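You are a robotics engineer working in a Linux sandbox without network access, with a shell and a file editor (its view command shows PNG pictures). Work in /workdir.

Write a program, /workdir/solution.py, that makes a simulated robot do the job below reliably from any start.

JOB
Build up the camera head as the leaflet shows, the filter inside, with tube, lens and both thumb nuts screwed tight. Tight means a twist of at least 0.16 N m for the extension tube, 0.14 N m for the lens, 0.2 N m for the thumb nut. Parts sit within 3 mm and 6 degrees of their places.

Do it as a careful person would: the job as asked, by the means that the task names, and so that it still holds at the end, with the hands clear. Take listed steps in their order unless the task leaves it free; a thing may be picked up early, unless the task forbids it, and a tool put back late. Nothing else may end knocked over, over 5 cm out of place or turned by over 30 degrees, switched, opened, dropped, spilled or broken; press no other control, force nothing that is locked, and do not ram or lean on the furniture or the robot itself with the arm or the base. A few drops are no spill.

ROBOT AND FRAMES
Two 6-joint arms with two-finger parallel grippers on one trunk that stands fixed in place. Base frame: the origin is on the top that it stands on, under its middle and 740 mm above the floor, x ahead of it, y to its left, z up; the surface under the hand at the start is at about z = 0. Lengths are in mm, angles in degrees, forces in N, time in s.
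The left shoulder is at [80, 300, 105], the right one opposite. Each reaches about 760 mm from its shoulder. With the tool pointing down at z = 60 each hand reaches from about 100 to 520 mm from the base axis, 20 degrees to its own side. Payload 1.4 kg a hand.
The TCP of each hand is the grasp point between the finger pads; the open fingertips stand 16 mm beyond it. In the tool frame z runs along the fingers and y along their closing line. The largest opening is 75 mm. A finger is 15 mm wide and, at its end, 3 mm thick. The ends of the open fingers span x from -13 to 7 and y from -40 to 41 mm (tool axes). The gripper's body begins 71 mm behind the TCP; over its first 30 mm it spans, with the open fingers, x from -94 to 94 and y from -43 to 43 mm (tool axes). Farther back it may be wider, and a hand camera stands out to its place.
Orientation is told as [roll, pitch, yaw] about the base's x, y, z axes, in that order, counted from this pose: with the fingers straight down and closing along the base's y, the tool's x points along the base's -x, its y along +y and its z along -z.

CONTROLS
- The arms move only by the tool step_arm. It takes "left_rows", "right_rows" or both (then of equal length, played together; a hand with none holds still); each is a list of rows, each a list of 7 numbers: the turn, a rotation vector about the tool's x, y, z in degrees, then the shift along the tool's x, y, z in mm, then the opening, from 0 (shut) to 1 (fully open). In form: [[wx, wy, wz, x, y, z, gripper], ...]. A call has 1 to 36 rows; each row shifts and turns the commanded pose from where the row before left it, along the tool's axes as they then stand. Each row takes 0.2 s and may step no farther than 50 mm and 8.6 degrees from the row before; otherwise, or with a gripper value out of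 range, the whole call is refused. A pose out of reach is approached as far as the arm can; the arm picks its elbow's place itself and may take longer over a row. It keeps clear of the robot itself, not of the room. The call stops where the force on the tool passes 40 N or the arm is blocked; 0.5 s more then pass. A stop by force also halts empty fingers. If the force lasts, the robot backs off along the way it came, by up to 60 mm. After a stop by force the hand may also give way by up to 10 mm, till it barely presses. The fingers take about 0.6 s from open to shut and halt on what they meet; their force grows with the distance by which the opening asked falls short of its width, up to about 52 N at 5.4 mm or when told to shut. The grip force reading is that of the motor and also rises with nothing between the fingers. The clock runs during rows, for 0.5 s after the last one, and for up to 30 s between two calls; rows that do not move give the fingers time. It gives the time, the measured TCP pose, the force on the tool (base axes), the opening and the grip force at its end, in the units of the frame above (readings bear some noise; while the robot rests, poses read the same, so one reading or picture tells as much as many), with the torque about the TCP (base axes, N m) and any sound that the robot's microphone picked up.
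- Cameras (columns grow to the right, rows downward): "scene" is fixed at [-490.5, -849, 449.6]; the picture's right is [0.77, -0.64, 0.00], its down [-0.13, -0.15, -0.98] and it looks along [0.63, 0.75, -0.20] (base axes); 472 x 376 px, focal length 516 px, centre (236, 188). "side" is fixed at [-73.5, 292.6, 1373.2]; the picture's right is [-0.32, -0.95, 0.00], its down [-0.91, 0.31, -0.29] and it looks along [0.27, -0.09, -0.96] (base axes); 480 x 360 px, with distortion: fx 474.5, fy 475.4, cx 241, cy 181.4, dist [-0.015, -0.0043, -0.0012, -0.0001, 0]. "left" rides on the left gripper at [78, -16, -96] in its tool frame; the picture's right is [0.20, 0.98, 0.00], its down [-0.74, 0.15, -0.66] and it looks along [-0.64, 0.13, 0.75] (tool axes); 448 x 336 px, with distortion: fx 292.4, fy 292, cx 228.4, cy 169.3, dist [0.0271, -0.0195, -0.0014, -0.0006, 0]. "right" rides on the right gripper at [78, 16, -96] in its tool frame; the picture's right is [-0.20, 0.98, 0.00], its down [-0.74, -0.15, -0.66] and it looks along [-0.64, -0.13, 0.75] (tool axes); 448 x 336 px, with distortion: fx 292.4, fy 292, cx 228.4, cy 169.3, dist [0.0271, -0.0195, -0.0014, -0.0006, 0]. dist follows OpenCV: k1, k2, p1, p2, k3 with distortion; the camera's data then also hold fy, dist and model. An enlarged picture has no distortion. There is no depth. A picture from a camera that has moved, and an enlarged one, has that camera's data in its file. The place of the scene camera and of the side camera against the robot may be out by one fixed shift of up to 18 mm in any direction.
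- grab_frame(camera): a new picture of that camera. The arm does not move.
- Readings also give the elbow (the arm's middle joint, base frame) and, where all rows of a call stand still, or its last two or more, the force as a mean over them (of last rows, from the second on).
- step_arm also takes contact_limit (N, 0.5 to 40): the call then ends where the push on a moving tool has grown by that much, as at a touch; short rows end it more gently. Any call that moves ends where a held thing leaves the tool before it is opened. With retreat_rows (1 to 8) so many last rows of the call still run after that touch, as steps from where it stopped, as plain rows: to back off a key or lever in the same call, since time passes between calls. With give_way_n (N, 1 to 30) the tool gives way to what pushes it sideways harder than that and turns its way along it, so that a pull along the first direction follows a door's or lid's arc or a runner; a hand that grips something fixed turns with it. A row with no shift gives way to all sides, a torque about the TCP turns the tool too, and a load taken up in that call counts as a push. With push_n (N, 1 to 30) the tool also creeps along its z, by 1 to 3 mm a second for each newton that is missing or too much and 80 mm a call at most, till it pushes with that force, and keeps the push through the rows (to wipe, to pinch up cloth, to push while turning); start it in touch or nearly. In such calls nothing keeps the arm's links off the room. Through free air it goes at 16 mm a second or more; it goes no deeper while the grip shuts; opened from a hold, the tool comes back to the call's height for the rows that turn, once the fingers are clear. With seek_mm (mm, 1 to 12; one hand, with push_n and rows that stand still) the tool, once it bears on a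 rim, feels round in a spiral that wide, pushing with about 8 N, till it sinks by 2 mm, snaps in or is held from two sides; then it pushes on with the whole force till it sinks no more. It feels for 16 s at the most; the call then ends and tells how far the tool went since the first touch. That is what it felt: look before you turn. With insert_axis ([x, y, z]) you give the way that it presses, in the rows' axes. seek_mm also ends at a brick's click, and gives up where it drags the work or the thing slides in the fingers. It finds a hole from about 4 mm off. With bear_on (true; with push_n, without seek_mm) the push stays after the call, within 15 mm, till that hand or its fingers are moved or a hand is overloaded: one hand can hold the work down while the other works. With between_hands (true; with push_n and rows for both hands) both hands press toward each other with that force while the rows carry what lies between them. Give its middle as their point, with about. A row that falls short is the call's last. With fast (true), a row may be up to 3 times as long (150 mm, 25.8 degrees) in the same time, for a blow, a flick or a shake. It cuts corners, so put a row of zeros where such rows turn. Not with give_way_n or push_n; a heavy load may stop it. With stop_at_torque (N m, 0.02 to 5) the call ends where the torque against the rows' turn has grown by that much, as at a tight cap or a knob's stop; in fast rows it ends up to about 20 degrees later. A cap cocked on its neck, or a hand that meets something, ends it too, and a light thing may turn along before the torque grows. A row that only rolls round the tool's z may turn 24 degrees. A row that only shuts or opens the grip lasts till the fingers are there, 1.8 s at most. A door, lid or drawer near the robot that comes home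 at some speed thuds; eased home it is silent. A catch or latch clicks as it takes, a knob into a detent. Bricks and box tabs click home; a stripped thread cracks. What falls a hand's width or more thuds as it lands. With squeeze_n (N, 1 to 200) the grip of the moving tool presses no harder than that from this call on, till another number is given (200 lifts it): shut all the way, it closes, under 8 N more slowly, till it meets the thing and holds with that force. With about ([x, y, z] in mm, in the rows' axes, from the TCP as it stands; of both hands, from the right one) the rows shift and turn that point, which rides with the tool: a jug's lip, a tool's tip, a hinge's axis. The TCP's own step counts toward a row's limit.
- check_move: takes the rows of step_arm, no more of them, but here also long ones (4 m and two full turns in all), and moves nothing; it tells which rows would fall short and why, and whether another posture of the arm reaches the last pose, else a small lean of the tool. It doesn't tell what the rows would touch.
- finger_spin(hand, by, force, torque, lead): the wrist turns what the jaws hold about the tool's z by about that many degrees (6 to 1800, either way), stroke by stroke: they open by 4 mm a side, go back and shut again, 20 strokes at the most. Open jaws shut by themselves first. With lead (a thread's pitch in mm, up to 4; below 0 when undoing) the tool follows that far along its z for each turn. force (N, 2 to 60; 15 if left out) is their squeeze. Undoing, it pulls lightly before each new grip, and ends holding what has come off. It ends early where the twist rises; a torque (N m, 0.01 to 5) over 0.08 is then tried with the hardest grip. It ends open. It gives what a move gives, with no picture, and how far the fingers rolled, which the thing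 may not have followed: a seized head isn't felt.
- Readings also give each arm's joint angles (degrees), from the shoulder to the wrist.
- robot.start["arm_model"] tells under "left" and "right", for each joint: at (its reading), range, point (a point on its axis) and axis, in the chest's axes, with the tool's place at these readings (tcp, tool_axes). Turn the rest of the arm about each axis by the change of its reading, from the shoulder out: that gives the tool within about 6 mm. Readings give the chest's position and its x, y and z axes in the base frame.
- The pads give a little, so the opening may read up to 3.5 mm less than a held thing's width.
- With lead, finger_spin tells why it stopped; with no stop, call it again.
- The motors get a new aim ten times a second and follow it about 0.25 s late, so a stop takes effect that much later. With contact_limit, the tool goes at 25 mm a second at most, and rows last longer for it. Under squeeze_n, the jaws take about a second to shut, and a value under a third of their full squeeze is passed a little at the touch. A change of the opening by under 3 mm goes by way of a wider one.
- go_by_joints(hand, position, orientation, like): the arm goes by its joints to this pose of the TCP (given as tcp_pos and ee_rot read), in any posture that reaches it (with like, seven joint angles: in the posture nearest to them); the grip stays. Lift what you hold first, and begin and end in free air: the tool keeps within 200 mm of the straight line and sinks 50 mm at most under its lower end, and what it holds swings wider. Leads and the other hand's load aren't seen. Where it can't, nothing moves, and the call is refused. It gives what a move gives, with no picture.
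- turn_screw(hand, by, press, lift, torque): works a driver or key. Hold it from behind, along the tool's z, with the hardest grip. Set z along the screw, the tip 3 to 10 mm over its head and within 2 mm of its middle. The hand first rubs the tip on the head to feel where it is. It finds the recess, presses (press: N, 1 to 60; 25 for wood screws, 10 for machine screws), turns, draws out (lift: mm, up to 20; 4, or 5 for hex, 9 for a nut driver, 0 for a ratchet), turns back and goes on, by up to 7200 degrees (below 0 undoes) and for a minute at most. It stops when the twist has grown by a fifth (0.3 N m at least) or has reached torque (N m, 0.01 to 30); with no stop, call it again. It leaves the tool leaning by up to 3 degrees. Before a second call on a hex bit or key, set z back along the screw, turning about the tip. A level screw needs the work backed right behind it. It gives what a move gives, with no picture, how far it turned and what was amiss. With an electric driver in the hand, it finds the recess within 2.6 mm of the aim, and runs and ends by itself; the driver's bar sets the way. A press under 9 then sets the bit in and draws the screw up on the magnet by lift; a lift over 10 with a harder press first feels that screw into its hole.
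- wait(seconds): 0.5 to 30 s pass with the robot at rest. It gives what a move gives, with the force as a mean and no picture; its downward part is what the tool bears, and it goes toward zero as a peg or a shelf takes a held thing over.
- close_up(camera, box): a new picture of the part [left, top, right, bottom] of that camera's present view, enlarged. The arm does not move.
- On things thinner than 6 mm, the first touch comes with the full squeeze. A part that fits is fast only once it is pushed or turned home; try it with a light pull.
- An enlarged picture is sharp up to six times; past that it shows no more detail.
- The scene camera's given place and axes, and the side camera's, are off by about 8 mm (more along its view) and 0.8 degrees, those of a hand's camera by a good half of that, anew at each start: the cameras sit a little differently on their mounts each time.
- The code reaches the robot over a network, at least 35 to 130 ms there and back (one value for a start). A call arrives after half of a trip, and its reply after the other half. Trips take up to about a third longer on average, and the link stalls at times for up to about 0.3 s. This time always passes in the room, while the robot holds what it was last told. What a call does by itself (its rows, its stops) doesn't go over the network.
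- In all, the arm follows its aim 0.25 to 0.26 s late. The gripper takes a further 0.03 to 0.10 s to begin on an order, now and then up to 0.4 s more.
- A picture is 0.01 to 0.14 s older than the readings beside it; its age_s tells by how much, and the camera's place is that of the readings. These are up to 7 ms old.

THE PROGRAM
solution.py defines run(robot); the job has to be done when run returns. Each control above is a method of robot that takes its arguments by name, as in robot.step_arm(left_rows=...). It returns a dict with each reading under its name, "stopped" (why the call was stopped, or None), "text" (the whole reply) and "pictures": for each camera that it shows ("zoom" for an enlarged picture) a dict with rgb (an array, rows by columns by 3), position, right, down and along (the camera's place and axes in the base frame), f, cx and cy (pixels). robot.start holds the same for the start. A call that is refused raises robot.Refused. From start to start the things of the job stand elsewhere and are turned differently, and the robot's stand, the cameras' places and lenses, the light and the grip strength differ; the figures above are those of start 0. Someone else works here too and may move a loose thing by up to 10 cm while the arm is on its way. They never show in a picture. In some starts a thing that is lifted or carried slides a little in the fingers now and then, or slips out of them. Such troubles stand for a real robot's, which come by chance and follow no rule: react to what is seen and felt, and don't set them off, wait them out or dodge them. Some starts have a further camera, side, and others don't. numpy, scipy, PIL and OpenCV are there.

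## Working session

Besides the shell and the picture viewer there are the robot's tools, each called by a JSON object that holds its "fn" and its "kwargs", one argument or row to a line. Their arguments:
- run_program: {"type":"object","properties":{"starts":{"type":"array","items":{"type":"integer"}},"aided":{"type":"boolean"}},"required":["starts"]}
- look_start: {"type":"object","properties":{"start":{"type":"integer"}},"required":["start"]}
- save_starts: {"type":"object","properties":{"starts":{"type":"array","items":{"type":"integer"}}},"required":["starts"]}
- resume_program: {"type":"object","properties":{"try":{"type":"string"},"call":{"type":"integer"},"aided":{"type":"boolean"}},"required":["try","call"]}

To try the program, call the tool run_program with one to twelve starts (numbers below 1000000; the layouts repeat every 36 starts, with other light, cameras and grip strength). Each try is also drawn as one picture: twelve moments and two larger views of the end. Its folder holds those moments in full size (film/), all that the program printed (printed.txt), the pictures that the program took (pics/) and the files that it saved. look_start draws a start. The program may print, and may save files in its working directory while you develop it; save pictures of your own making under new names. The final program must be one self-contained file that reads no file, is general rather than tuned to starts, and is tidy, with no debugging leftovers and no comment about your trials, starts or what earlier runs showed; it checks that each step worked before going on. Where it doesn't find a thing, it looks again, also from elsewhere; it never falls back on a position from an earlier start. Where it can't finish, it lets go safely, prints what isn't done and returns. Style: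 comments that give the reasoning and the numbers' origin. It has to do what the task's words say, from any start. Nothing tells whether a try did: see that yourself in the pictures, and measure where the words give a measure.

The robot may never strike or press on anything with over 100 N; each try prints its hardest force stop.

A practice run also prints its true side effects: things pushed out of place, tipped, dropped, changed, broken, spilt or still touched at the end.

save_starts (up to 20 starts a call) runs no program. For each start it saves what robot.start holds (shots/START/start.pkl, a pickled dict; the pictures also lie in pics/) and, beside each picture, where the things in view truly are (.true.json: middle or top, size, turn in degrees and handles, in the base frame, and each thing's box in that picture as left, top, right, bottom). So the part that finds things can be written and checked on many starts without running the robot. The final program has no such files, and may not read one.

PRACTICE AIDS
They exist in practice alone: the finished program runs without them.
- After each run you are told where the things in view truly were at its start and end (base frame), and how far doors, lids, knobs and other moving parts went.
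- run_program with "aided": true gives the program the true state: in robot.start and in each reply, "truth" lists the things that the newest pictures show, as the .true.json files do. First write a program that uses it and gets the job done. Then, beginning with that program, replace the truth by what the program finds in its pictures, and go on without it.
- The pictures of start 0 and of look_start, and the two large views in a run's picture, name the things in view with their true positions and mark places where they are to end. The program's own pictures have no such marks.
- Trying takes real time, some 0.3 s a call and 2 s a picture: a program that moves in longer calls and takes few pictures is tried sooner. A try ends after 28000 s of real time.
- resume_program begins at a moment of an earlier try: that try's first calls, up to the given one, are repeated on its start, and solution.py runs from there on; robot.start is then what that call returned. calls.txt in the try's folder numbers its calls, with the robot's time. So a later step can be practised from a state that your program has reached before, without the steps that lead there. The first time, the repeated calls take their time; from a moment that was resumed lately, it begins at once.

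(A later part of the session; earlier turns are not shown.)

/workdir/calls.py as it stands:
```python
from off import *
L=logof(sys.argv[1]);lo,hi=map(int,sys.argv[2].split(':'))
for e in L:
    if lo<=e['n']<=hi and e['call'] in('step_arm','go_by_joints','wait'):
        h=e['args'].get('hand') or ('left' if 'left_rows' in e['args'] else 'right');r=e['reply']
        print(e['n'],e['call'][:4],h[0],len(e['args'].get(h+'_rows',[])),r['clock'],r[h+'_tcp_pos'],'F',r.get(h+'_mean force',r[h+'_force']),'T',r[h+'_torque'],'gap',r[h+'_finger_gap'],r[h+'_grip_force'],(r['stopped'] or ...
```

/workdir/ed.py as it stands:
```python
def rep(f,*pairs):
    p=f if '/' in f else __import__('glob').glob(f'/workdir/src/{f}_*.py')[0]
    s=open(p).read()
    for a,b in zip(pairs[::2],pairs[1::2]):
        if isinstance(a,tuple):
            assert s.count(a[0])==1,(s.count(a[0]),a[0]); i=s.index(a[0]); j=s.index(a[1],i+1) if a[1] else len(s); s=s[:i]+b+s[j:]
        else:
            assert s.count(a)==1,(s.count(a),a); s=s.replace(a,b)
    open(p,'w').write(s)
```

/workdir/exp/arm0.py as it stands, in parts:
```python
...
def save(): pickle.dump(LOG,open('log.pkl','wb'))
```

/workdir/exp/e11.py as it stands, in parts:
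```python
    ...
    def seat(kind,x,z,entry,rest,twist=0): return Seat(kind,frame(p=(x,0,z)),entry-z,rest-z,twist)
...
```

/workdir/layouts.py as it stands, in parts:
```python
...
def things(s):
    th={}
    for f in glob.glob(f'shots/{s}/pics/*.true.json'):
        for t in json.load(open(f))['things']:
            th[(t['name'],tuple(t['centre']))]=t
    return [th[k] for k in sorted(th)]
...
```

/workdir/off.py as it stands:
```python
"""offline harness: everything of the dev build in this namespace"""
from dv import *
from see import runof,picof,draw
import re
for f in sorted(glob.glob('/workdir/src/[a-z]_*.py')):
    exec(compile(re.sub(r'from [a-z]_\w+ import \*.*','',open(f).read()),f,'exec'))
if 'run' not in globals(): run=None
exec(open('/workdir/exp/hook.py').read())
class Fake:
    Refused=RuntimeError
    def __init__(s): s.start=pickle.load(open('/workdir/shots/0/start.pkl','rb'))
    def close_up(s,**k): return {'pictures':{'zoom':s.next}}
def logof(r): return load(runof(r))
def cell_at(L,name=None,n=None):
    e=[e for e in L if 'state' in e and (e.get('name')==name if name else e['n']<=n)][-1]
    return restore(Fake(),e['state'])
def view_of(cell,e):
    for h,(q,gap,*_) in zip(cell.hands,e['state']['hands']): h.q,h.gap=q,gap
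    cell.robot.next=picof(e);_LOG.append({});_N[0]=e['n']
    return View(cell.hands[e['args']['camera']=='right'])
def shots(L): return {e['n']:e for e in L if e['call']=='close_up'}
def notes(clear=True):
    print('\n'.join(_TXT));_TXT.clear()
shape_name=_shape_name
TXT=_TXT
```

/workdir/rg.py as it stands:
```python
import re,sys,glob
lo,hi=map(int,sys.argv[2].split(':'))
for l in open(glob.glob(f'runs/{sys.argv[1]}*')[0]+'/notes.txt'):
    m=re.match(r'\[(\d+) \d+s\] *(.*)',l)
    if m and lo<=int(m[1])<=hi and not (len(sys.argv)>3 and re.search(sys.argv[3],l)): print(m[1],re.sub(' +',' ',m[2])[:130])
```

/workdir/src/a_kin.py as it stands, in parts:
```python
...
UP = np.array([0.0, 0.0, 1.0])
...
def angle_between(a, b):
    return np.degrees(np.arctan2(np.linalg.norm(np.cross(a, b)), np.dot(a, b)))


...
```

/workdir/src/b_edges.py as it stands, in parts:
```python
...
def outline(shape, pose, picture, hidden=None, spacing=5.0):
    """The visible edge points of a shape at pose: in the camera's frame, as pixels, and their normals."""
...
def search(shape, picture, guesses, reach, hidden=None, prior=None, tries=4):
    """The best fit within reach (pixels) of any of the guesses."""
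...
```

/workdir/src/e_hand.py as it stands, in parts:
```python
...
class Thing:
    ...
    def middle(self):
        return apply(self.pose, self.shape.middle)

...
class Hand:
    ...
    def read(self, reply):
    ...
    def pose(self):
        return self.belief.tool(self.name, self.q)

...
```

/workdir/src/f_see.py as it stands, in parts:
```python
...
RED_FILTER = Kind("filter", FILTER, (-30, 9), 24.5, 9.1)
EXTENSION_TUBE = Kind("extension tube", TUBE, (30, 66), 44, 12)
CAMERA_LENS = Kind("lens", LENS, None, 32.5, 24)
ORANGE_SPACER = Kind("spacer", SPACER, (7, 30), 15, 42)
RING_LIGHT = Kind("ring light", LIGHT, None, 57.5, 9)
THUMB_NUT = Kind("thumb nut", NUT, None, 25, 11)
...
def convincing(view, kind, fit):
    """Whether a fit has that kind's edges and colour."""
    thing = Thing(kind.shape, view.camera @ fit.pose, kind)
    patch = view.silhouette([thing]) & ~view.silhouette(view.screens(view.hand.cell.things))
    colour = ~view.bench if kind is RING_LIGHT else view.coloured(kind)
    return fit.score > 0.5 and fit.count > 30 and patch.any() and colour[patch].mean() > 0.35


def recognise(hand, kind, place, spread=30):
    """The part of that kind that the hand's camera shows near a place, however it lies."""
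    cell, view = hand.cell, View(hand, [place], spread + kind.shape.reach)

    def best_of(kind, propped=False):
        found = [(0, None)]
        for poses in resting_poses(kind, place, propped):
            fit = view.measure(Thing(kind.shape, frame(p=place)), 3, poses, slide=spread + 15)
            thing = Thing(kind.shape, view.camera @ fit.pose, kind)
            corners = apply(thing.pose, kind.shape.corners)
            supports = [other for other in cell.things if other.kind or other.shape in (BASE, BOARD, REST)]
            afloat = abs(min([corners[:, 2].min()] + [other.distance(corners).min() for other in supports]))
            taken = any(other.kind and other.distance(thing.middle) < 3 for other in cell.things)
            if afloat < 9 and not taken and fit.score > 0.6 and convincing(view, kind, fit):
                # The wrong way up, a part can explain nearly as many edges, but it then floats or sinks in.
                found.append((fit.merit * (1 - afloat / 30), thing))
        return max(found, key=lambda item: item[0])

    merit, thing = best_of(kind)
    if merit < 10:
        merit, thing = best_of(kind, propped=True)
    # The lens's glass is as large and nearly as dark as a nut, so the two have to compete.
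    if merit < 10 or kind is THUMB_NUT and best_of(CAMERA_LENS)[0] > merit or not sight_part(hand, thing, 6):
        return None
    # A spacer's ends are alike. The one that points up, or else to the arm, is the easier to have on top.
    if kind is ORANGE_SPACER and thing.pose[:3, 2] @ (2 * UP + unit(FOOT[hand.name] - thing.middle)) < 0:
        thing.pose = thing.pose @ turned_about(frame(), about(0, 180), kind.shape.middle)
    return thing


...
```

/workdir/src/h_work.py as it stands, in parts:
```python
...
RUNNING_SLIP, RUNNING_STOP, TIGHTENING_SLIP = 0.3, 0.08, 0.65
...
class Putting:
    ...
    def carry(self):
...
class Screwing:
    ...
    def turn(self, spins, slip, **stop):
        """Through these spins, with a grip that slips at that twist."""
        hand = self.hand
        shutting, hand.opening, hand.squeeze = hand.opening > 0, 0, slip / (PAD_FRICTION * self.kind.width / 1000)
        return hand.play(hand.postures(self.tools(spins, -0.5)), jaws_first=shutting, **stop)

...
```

```bash
cd /workdir && python3 rg.py 037_start141966 255:378 'settle|FELT|BASE|CHECKP' | grep -v "LENS 0.[0-5]" | head -42; echo; python3 rg.py 037_start106418 110:226 'settle|FELT|CHECKP' | grep -v "FILTER 0.[0-5]" | head -40
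```

```text
262 fit 262 right LENS 0.61 307 at [359.2 -49.9 93.9] tilt 24.22 moved [-11.5 7.4 1.9]
262 fit 262 right LENS 0.65 332 at [368.1 -54.1 92.4] tilt 8.26 moved [-2.6 3.2 0.3]
262 fit 262 right LENS 0.69 322 at [371.4 -57.3 92.7] tilt 0.76 moved [ 0.7 -0. 0.6]
262 fit 262 right LENS 0.60 324 at [373.6 -59.3 91. ] tilt 7.24 moved [ 2.8 -2.1 -1.1]
262 fit 262 right LENS 0.60 324 at [373.6 -59.4 91. ] tilt 7.25 moved [ 2.8 -2.1 -1.1]
262 held moved [ 0.85 0.2 0.31 0.76 -0.32 -0.36]
268 fit 268 right LENS 0.66 390 at [375.1 -58.9 76.1] tilt 2.65 moved [ 1.3 -0.7 -0.4]
268 held moved [ 0.09 2.46 0.07 1.22 -0.04 0.88]
268 OFFER [-0.58 -1.1 2.78] askew [ 1.45 2.22 -0.1 ]
273 fit 273 right LENS 0.64 403 at [374.7 -59.2 76.9] tilt 0.78 moved [ 1.2 -1.2 2.1]
273 held moved [-0.1 0.46 -0.02 2.22 0.45 -1.45]
273 OFFER [-0.83 -0.74 3.6 ] askew [ 0.66 0.41 -0.33]
283 fit 283 right LENS 0.67 375 at [373.9 -58.9 73.6] tilt 0.53 moved [-0.9 0.5 -2.6]
283 held moved [-0.6 -0.32 -0.19 -1.74 -0.01 2.2 ]
283 OFFER [-0.48 -0.01 0.33] askew [ 0.08 -0.52 0.17]
284 LOWER [-0.73 -0.59 3.84] [-2.0, -1.8, 1.5]
285 LOWER [-0.98 -0.83 3.75] [-2.6, -3.3, 2.8]
286 LOWER [-1.03 -0.78 3.65] [-1.1, -2.1, 3.1]
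301 LOWER [-0.78 -0.44 3.77] [-2.1, -3.1, 2.6]
302 LOWER [-1.56 -1.12 3.92] [-2.1, -2.1, 2.4]
303 fit 303 right LENS 0.67 382 at [374.6 -59.7 72.8] tilt 0.95 moved [-0.4 0.3 0.1]
303 held moved [ 0.17 -0.55 0.05 -0.49 -0.05 -0.21]
303 DOWN [-1.25 -0.69 3.98]
314 fit 314 right LENS 0.68 382 at [374. -59.1 73.6] tilt 0.80 moved [-0.2 -0.3 -0.1]
314 held moved [-0.65 -0.19 -0.21 -0.03 0.31 0.14]
314 OFFER [-0.68 -0.05 0.34] askew [ 0.14 -0.79 -0.39]
315 LOWER [-0.8 -0.08 3.77] [-1.6, -2.1, 2.8]
316 LOWER [-0.8 -0.08 3.77] [-1.0, -0.8, 2.4]
317 LOWER [-0.8 -0.08 3.57] [-3.1, -2.8, 3.3]
332 LOWER [-0.61 -0.4 3.82] [-1.2, -1.8, 3.1]
333 LOWER [-0.62 -0.41 3.72] [-1.1, -0.6, 5.0]
334 fit 334 right LENS 0.66 383 at [374.2 -58.9 72.5] tilt 0.99 moved [-0.1 0.1 -0. ]
334 held moved [ 0.13 -0.05 0.04 -0.18 -0.05 -0.01]
334 DOWN [-0.49 -0.29 3.68]
345 fit 345 right LENS 0.66 378 at [373.9 -59. 73.6] tilt 0.68 moved [-0. -0.2 -0.1]
345 held moved [-0.3 -0.05 -0.1 0.02 0.17 0.1 ]
345 OFFER [-0.57 0.02 0.33] askew [ 0.13 -0.66 -0.57]
346 LOWER [-0.88 -0.24 4.07] [-2.3, -4.9, 1.1]
347 LOWER [-0.86 -0.23 4.07] [-2.0, -2.0, 2.1]
348 LOWER [-0.78 -0.06 3.82] [-5.0, -6.0, -0.8]
363 LOWER [-0.84 -0.31 4.08] [-2.1, -2.7, 1.4]
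364 LOWER [-0.72 -0.48 3.7 ] [-3.4, -3.9, 1.8]

117 fit 117 right BASE 0.85 254 at [373.4 -42.1 -1.7] tilt 0.31 moved [ 1.6 -0.3 -1.7] | learn True chi 9
118 fit 118 right FILTER 0.89 207 at [371.8 -39.6 85.5] tilt 0.12 moved [0.1 0.4 0.8]
118 fit 118 right FILTER 0.89 207 at [371.8 -39.6 85.5] tilt 0.12 moved [0.1 0.4 0.8]
118 fit 118 right FILTER 0.89 207 at [371.8 -39.6 85.4] tilt 0.12 moved [0.1 0.4 0.8]
118 held moved [-0.1 -0.3 -0.02 0.07 -0.4 -0.83]
126 fit 126 right BASE 0.84 221 at [371. -41.2 -0.3] tilt 0.22 moved [-0.6 1. -0.3] | learn True chi 6
127 fit 127 right FILTER 0.87 264 at [372.1 -43.1 65. ] tilt 0.24 moved [ 0.2 -0.1 0.3]
127 held moved [ 0.07 0.16 0.01 0.26 -0.01 -0.28]
127 OFFER [-0.81 -0.69 3.32] askew [0.12 0.2 0.19]
131 fit 131 right BASE 0.85 222 at [371.9 -42. -0.3] tilt 0.20 moved [ 0.5 0.3 -0.3] | learn True chi 3
132 fit 132 right FILTER 0.88 264 at [371.4 -42.4 64.2] tilt 0.20 moved [-0. 0. -0.]
132 held moved [-0.03 -0.05 -0.01 -0.03 0.01 0.02]
132 OFFER [-0.08 0.03 2.46] askew [-0. -0.2 0.16]
133 LOWER [ 0.06 -0.05 5.55] [-2.5, -2.2, 0.1]
134 LOWER [ 0.03 -0.1 5.44] [-3.5, -4.3, 1.1]
135 LOWER [ 0.16 -0.14 5.47] [-2.2, -1.4, 3.2]
136 fit 136 right FILTER 0.84 213 at [371.9 -42.5 60.6] tilt 0.74 moved [ 0.3 -0.3 0.6]
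136 held moved [-0.07 0.81 -0.01 0.52 0.08 -0.47]
136 DOWN [-0.12 -0.47 6.02]
139 fit 139 right BASE 0.86 221 at [371.9 -42. -0.1] tilt 0.13 moved [ 0.4 0.3 -0.1] | learn True chi 1
140 fit 140 right FILTER 0.86 263 at [371. -42.6 63.3] tilt 0.89 moved [-0.4 0.3 -0.6]
140 held moved [ 0. -0.89 0. -0.55 -0.07 0.5 ]
140 OFFER [-0.19 0.44 1.63] askew [-0.1 -0.89 0.24]
141 LOWER [0.06 0.14 5.49] [-0.3, -1.0, 2.2]
142 LOWER [0.09 0.03 5.28] [-2.0, -1.4, 2.1]
143 LOWER [0.09 0.03 5.28] [-2.8, -2.8, 2.4]
144 fit 144 right FILTER 0.84 213 at [371.8 -42.5 60.4] tilt 0.67 moved [ 0.3 -0.3 0.5]
144 held moved [ 0.03 0.85 0. 0.52 0.07 -0.47]
144 DOWN [-0.19 -0.31 5.83]
150 fit 150 right BASE 0.85 225 at [371.5 -42. -0.2] tilt 0.13 moved [ 0. 0.3 -0.2] | learn True chi 1
151 fit 151 right FILTER 0.87 263 at [371.2 -42.2 63.5] tilt 0.83 moved [-0.3 0.3 -0.5]
151 held moved [-0.02 -0.83 -0. -0.5 -0.06 0.45]
151 OFFER [0.15 0.23 1.79] askew [-0.07 -0.83 -0.07]
152 LOWER [ 0.13 -0.12 5.55] [-2.6, -3.0, 0.8]
153 LOWER [ 0.41 -0.37 5.55] [-3.3, -1.5, 1.9]
154 LOWER [ 0.31 -0.36 5.54] [-3.0, -3.2, 2.6]
155 fit 155 right FILTER 0.84 213 at [372.1 -42.3 60.7] tilt 0.78 moved [ 0.3 -0.3 0.6]
155 held moved [ 0.01 0.83 0. 0.52 0.07 -0.48]
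155 DOWN [ 0.04 -0.71 6.1 ]
155 TROUBLE the filter does not go in
```

```bash
cd /workdir && python3 see.py 037_start106418 136 226 -r -s1.3 && cp v/a.png v/b1.png && python3 see.py 037_start141966 283 334 -r -s1.3 && python3 -c "
from PIL import Image
a,b=Image.open('v/b1.png'),Image.open('v/a.png');c=Image.new('RGB',(a.width,a.height+b.height));c.paste(a,(0,0));c.paste(b,(0,a.height));c.save('v/b2.png')"; python3 rg.py 037_start106418 170:280 'settle|FELT|CHECKP|fit|LOWER' | head -30;  python3 rg.py 037_start141966 365:384 'settle|FELT|BASE|CHECKP' | head
```

```text
170 plans [('left', np.float64(1.3)), ('right', np.float64(2.06))]
170 PLAN filter right True lean 10.00 [ 15. 17. 112. 53. 79. 92.] [ 27. 23. 91. 65. 80. 109.]
183 held moved [-0.48 -0.39 -0.08 0.11 -0.49 -0.91]
188 held moved [ 0.1 0.11 0.02 -0. -0.02 -0.13]
188 OFFER [-0.91 -0.28 3.06] askew [-0.12 -0.21 0.21]
196 held moved [ 0.07 0.05 0.01 -0.05 -0.01 -0.01]
196 OFFER [-0.03 0.18 2.08] askew [-0.15 -0.44 0.09]
200 held moved [-0.3 0.79 -0.06 0.48 0.11 -0.43]
200 DOWN [ 0.57 -0.06 6.06]
210 held moved [ 0.3 -0.77 0.06 -0.45 -0.11 0.38]
210 OFFER [-0.63 0.15 2.16] askew [ 0.86 -0.34 -0.01]
215 held moved [-0.28 0.55 -0.05 0.31 0.08 -0.26]
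215 DOWN [-0.11 -0.17 5.81]
221 held moved [ 0.21 -0.47 0.04 -0.27 -0.07 0.25]
221 OFFER [-0.2 0.15 2.55] askew [ 0.42 -0.26 0.02]
226 held moved [-0.19 0.64 -0.04 0.37 0.07 -0.31]
226 DOWN [ 0.44 -0.34 5.86]
226 TROUBLE the filter does not go in
240 plans [('left', np.float64(1.29)), ('right', np.float64(1.99)), ('right', np.float64(1.87)), ('right', np.float64(1.87)), ('right'
240 PLAN filter right True lean 0.00 [ 20. 17. 110. 55. 89. 97.] [32. 35. 70. 77. 89. 63.]
254 held moved [ 0.06 -0.47 0. 0.01 -0.68 -0.84]
259 held moved [ 0.02 0.13 0. 0.25 0.05 -0.28]
259 OFFER [0.41 0.42 2.58] askew [-0.03 -0.47 0.1 ]
264 held moved [-0.07 0.1 -0. 0.17 0.03 -0.19]
264 DOWN [ 1. -0.06 4.62]
267 PUT [0.44 0.72 0.16] 0.53
270 plans [('left', np.float64(2.05)), ('right', np.float64(2.88))]
270 PLAN extension tube right True lean 10.00 [21. 34. 83. 56. 93. 23.] [ 39. 30. 76. 68. 83. -39.]
365 fit 365 right LENS 0.66 380 at [374.4 -59.2 72.5] tilt 1.01 moved [-0. 0. 0.]
365 held moved [ 0.08 -0.19 0.03 -0.01 -0.03 -0.05]
365 DOWN [-0.69 -0.48 3.75]
365 TROUBLE the lens does not go in
376 fit 376 right LENS 0.77 340 at [373.6 -58.4 71.4] tilt 0.38 moved [-0.3 0.1 0.6]
378 STROKES right 10 388.00 228.00
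381 fit 381 right LENS 0.75 404 at [373.8 -58.5 71.2] tilt 0.43 moved [ 0.2 -0.1 -0.2]
381 HEIGHT [-0.04 0.16 2.39]
```

View /workdir/v/b2.png

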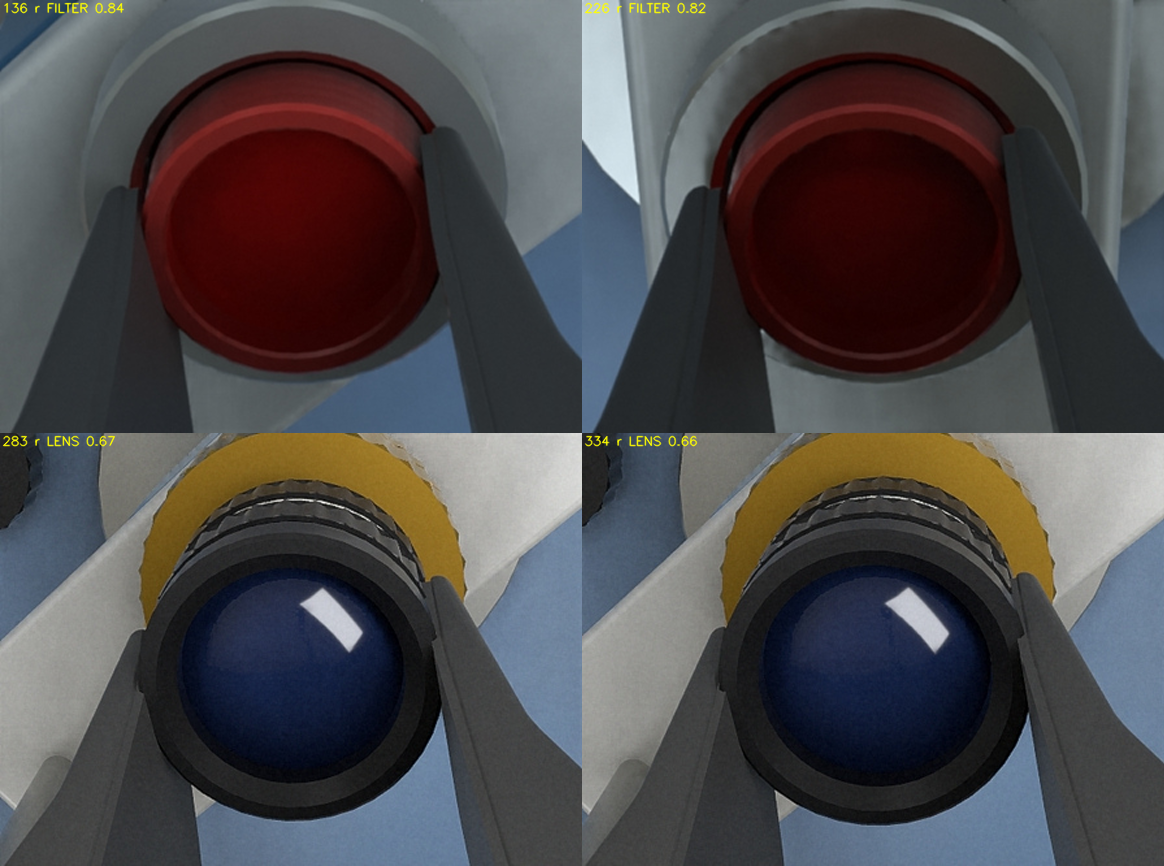

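```bash
cd /workdir && python3 - <<'E'
from ed import rep
rep('h','''        self.carry()
        for _ in range(3):
''','''        self.carry()
        for allowance in (0, 0.6, 1.1):   # a part that keeps stalling just short is in, but for the error of its height
''','''            if self.height < self.seat.inside:
                return let_go''','''            if self.height < self.seat.inside + allowance:
                return let_go''')
E
python3 rg.py 037_start633498 555:735 'settle|FELT|CHECKP|fit' | awk '{printf "%s | ", $0} END{print ""}' | sed 's/STROKE/S/g; s/HEIGHT/H/g; s/TIGHTEN/T/g' | cut -c1-2600; echo;  python3 rg.py 037_start557604 293:317 | head -24; python3 calls.py 037_start557604 298:308 | cut -c1-120
```

```text
555 LOWER [-0.26 0.42 6.29] [-0.4, -2.2, 2.6] | 556 held moved [-0.11 -1.33 0.06 -0.2 0.02 0.19] | 556 DOWN [-0.08 0.23 6.2 ] | 559 PUT [-0.08 0.18 6.7 ] 0.15 | 562 SS left 15 306.00 146.00 | 565 H [-0.3 -0.04 6.56] | 569 S 159.70 0.11 24.75 | 571 S 159.57 0.06 24.50 | 573 S 159.62 0.06 24.75 | 575 H [-0.06 -0.02 5.08] | 577 S 159.77 0.03 25.00 | 579 S 159.57 0.02 24.50 | 581 S 159.50 0.04 24.75 | 583 H [0.27 0.02 3.67] | 585 STOPPED stopped in row 5 (left hand): the torque grew by the amount asked; the commanded pose is now the measured one | 585 S 24.02 -0.03 25.00 | 587 H [ 0.35 -0.12 3.97] | 590 S 159.85 0.07 24.75 | 592 STOPPED stopped in row 5 (left hand): the torque grew by the amount asked; the commanded pose is now the measured one | 592 S 23.08 -0.04 25.00 | 595 H [ 0.32 -0.28 3.51] | 600 S 159.52 0.04 24.50 | 602 S 159.79 0.04 24.75 | 604 STOPPED stopped in row 5 (left hand): the torque grew by the amount asked; the commanded pose is now the measured one | 604 S 19.16 -0.06 25.00 | 607 H [ 0.21 -0.21 2.78] | 610 STOPPED stopped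 in row 6 (left hand): the torque grew by the amount asked; the commanded pose is now the measured one | 610 S 21.66 -0.04 24.75 | 613 H [ 0.22 -0.23 2.87] | 618 S 159.72 0.06 24.75 | 620 STOPPED stopped in row 4 (left hand): the torque grew by the amount asked; the commanded pose is now the measured one | 620 S 18.24 -0.03 24.50 | 623 H [ 0.14 -0.4 2.75] | 626 S 159.41 0.09 25.00 | 628 STOPPED stopped in row 5 (left hand): the torque grew by the amount asked; the commanded pose is now the measured one | 628 S 19.01 -0.06 24.50 | 631 H [ 0.32 -0.23 2.44] | 636 S 159.67 0.07 24.75 | 639 H [0.35 0.09 2.68] | 641 STOPPED stopped in row 3 (left hand): the torque grew by the amount asked; the commanded pose is now the measured one | 641 S 7.46 0.03 25.00 | 644 H [ 0.03 -0.04 2.42] | 647 S 159.90 0.08 24.50 | 649 STOPPED stopped in row 4 (left hand): the torque grew by the amount asked; the commanded pose is now the measured one | 649 S 11.45 -0.04 24.50 | 652 H [ 0.29 -0.2 1.74] | 657 S 159.60 0.02 24.50 | 659 STOPPED stopped in row 5 (left hand): the torque grew by the amount asked; the commanded pose is now the measured one | 659 S 24.81 -0.01 25.00 | 662 H [ 0.6 -0.24 2. ] | 665 S 159.50 -0.02 24.50 | 668 H [0.4 0.06 1.86] | 670 STOPPED stopped in row 4 (left hand): the torque grew by the amount asked; the commanded pose is now the measured one | 670 S 18.82 -0.04 25.00 | 673 H [ 0.17 -0.19 1.36] | 677 TROUBLE the thumb nut does not run down its thread | 686 SS left 15 306.00 146.00 | 689 H [0.27 0.67 2.13] | 693 S 159.66 

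293 plans [('left', np.float64(2.09)), ('right', np.float64(-8.0))]
293 PLAN spacer left True lean 25.00 [ 16. 20. 97. 66. 66. -96.] [39. 14. 94. 46. 86. -7.]
296 fit 296 left SPACER 0.93 98 at [386.7 186.1 -0.2] tilt 2.80 moved [-0.2 -1.8 -0.4]
298 fit 298 left SPACER 0.87 138 at [387. 186.4 0.6] tilt 3.58 moved [-0.1 -1.7 0.8]
298 settle [0.29 1.08 0.19] 3.62
299 settle [ 1.62 -0.4 2.34] 0.51
300 settle [-1.28 0.34 -0.15] 0.82
302 fit 302 left SPACER 0.77 154 at [386.8 186. -0.9] tilt 1.09 moved [-0.1 -0.4 -1.5]
302 settle [ 0.38 -2.55 -2.66] 3.43
303 settle [-0.78 0.96 0.4 ] 0.30
304 settle [ 1.22 -0.3 -0.08] 0.31
305 settle [-0.08 0.09 0.12] 0.16
307 TROUBLE the jaws did not shut squarely on the spacer
314 fit 314 left BASE 0.80 206 at [373.2 111.7 -0.7] tilt 0.20 moved [-0.7 -0.8 -0.7] | learn True chi 2
315 fit 315 left SPACER 0.94 118 at [387. 186.4 0.1] tilt 2.63 moved [-0.1 -0.4 0.9]
317 plans [('left', np.float64(1.98)), ('right', np.float64(-8.0))]
317 PLAN spacer left True lean 40.00 [ -3. 29. 101. 63. 53. 72.] [ 62. 18. 104. 50. 131. -99.]
299 step l 5 711.0 [385.0, 183.1, 73.7] F [-5.2, 1.2, -1.0] T [0.07, -0.05, -0.01] gap 30.6 0.1 
300 step l 3 712.1 [387.5, 181.7, 76.2] F [4.3, -1.2, 0.3] T [-0.04, 0.04, -0.03] gap 30.6 0.1 
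301 step l 8 714.3 [385.7, 182.9, 54.6] F [0.4, 0.1, 1.4] T [0.05, 0.03, -0.04] gap 30.6 0.0 
303 step l 5 716.1 [386.4, 177.5, 52.1] F [-2.5, 0.1, 0.4] T [-0.05, 0.03, -0.04] gap 30.6 0.0 
304 step l 2 717.1 [384.6, 179.0, 52.6] F [2.8, -0.3, 0.4] T [-0.06, -0.12, 0.01] gap 30.6 0.0 
305 step l 2 718.1 [385.9, 178.7, 52.4] F [-0.5, 0.3, -0.5] T [-0.03, 0.04, -0.04] gap 30.6 0.1 
306 step l 2 719.0 [385.9, 178.5, 52.5] F [4.9, -0.4, 1.5] T [0.01, 0.04, -0.04] gap 30.6 0.1 
307 step l 2 720.6 [387.9, 179.3, 52.3] F [0.87, 0.35, 0.72] T [-0.36, -0.92, -0.21] gap 18.4 23.2 
308 step l 2 722.7 [386.8, 178.9, 52.3] F [1.5, 0.04, 0.45] T [0.02, 0.01, -0.05] gap 25.6 0.1 
```

```bash
cd /workdir && python3 - <<'E'
from ed import rep
rep('h','''            stopped = self.turn(self.spins[1:], RUNNING_SLIP, stop_at_torque=RUNNING_STOP)["stopped"]
''','''            rise = RUNNING_STOP + 0.03 * min(binds, 3)   # what seemed a bind may have been this arm's friction
            stopped = self.turn(self.spins[1:], RUNNING_SLIP, stop_at_torque=rise)["stopped"]
''')
rep('g','''    taking = np.array(taking) - 0.5''','''    taking[0] = np.minimum(taking[0], taking[1] + ways[1][2])   # as they shut, the jaws pass the narrower opening
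    taking = np.array(taking) - 0.5''')
E
cat > t48.py <<'E'
# false positives of the propped search: all failed CHECK pictures
from off import *
import off,sys,time
off.sight_part=lambda *a:True
for d in sorted(sum((glob.glob(f'runs/{r}*') for r in sys.argv[1:]),[])):
    N=open(d+'/notes.txt').read();L=None
    for m in re.finditer(r'\[(\d+) \d+s\] CHECK ([a-z ]+) \[(.*?)\] (left|right)',N):
        n=int(m[1])+1;kind=next(k for k in (RED_FILTER,EXTENSION_TUBE,CAMERA_LENS,ORANGE_SPACER,RING_LIGHT,THUMB_NUT) if k.name==m[2])
        if re.search(rf'fit {n+1} \w+ {shape_name(kind.shape)} ',N): continue
        L=L or logof(d[5:]);e=shots(L)[n];c=cell_at(L,n=n);view_of(c,e);t=time.time()
        th=recognise(c.hands[m[4]=='right'],kind,np.array(m[3].split(),float));TXT.clear()
        print(d[5:],n,kind.name,'-' if th is None else ('FOUND',th.middle.round(),round(angle_between(th.pose[:3,2],UP))),round(time.time()-t,1),flush=True)
E
(timeout 550 python3 t48.py 037 > o1.txt 2>&1 &) ; timeout 550 python3 t48.py 036 034 > o2.txt 2>&1; sleep 20; cat o1.txt o2.txt | wc -l; grep -v " - " o1.txt o2.txt | cut -c1-150; tail -2 o2.txt
```

```text
33
o1.txt:037_start394639 297 lens ('FOUND', array([413., -55.,  26.]), 61) 2.6
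o1.txt:037_start394639 302 lens ('FOUND', array([355., -42.,  44.]), 54) 2.4
o1.txt:037_start394639 324 lens ('FOUND', array([ 365., -172.,   45.]), 39) 2.7
o1.txt:037_start394639 327 lens ('FOUND', array([374., -43.,  87.]), 63) 2.9
o1.txt:037_start394639 396 lens ('FOUND', array([375., -43.,  86.]), 61) 2.7
o2.txt:036_start310045 105 thumb nut ('FOUND', array([275.,  34.,   5.]), 5) 1.5
036_start310045 105 thumb nut ('FOUND', array([275.,  34.,   5.]), 5) 1.5
036_start318243 83 spacer - 1.4
```

```bash
cd /workdir && python3 - <<'E'
from ed import rep
rep('f','''            if afloat < 9 and not taken and fit.score > 0.6 and convincing(view, kind, fit):
''','''            # Among so many attitudes, one that is half hidden always finds some edges of other things.
            doubtful = propped and fit.count < 0.85 * len(outline(kind.shape, fit.pose, view)[0])
            if afloat < 9 and not taken and not doubtful and fit.score > 0.6 and convincing(view, kind, fit):
''')
E
(timeout 550 python3 t48.py 037 022 023 024 > o1.txt 2>&1 &) ; timeout 550 python3 t48.py 036 034 032 028 027 021 > o2.txt 2>&1; sleep 30; cat o1.txt o2.txt | wc -l; grep -v " - " o1.txt o2.txt | cut -c1-150; python3 rg.py 036_start310045 104:106
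```

```text
67
o1.txt:037_start394639 324 lens ('FOUND', array([ 365., -172.,   45.]), 39) 2.6
o1.txt:037_start394639 327 lens ('FOUND', array([374., -43.,  87.]), 63) 2.9
o1.txt:4
o2.txt:036_start310045 105 thumb nut ('FOUND', array([275.,  34.,   5.]), 5) 1.4
104 fit 104 left BASE 0.80 305 at [312.1 5.1 0.9] tilt 0.19 moved [-1.3 -0.6 0.9] | learn True chi 3
104 CHECK thumb nut [304. 68. 7.33] left
105 fit 105 left NUT 0.33 70 at [301.8 32.7 6.4] tilt 18.80 moved [ -2.2 -35.3 -0.9]
105 fit 105 left NUT 0.79 36 at [270.8 39.7 6.5] tilt 3.33 moved [-33.2 -28.3 -0.8]
105 fit 105 left NUT 0.29 38 at [335. 73.3 15.9] tilt 173.04 moved [31. 5.3 8.6]
105 fit 105 left NUT 0.97 48 at [332.7 90.2 22.5] tilt 89.91 moved [28.7 22.2 15.2]
```

```bash
cd /workdir && cat > t49.py <<'E'
from off import *
import off
off.sight_part=lambda *a:True
L=logof('037_start394639');n=324;e=shots(L)[n];c=cell_at(L,n=n);v=view_of(c,e)
m=re.search(r'\[323 \d+s\] CHECK lens \[(.*?)\] (left|right)',open('runs/037_start394639/notes.txt').read())
th=recognise(c.hands[m[2]=='right'],CAMERA_LENS,np.array(m[1].split(),float));notes()
E
python3 t49.py | cut -c1-110; python3 see.py 037_start394639 324 -r
```

```text
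[324 0s]    fit 324 right LENS 0.18 150 at [ 369.9 -175.8   -4.6] tilt 17.38 moved [-54.1   0.2 -23.3]
[324 0s]    fit 324 right LENS 0.37 228 at [ 371.9 -172.9   10.6] tilt 9.84 moved [-52.1   3.1  -8.1]
[324 0s]    fit 324 right LENS 0.15 123 at [ 414.  -156.1   20.2] tilt 171.85 moved [-10.   19.9   1.5]
[324 0s]    fit 324 right LENS 0.29 121 at [ 382.8 -186.1   14.4] tilt 90.21 moved [-41.2 -10.1  -4.3]
[324 0s]    fit 324 right LENS 0.53 137 at [ 378.5 -186.2   -6.1] tilt 15.81 moved [-45.5 -10.2 -24.8]
[324 0s]    fit 324 right LENS 0.62 248 at [ 373.5 -180.4   30. ] tilt 38.87 moved [-50.5  -4.4  11.3]
[324 0s]    fit 324 right LENS 0.51 188 at [ 373.  -179.9   24.2] tilt 32.55 moved [-51.   -3.9   5.5]
[324 0s]    fit 324 right LENS 0.64 193 at [ 363.1 -170.6   50.4] tilt 150.30 moved [-60.9   5.4  31.7]
[324 0s]    fit 324 right LENS 0.64 176 at [ 367.  -174.1   38.5] tilt 146.93 moved [-57.    1.9  19.8]
[324 0s]    fit 324 right LENS 0.62 191 at [ 363.7 -169.9   50.9] tilt 150.34 moved [-60.3   6.1  32.2]
```

View /workdir/v/a.png

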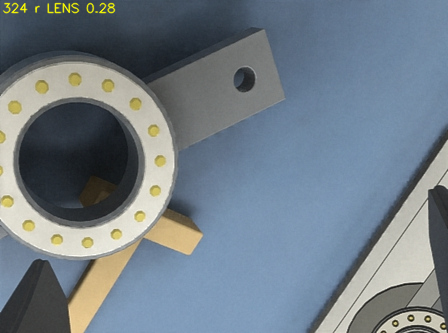

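```bash
cd /workdir && python3 - <<'E'
from ed import rep
rep('f','''            # Among so many attitudes, one that is half hidden always finds some edges of other things.
            doubtful = propped and fit.count < 0.85 * len(outline(kind.shape, fit.pose, view)[0])
            if afloat < 9 and not taken and not doubtful and fit.score > 0.6 and convincing(view, kind, fit):
''','''            clear = unmistakable(view, kind, fit) if propped else fit.score > 0.6
            if afloat < 9 and clear and not taken and convincing(view, kind, fit):
''','''def recognise(hand,''','''def unmistakable(view, kind, fit):
    """Among many attitudes, one that is half hidden or seen end on can match the edges of other things."""
    in_full_view = fit.count > 0.85 * len(outline(kind.shape, fit.pose, view)[0])
    return fit.score > 0.66 and in_full_view and 15 < angle_between(fit.pose[:3, 2], fit.pose[:3, 3]) < 165


def recognise(hand,''')
E
timeout 500 python3 t48.py 037_start394639 | grep -v " - "; python3 build.py exp/none.py
```

```text
037_start394639 327 lens ('FOUND', array([374., -43.,  87.]), 63) 2.9
037_start394639 396 lens ('FOUND', array([375., -43.,  86.]), 61) 2.6
037_start394639 473 lens ('FOUND', array([375., -43.,  86.]), 61) 2.5
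2104 lines
```

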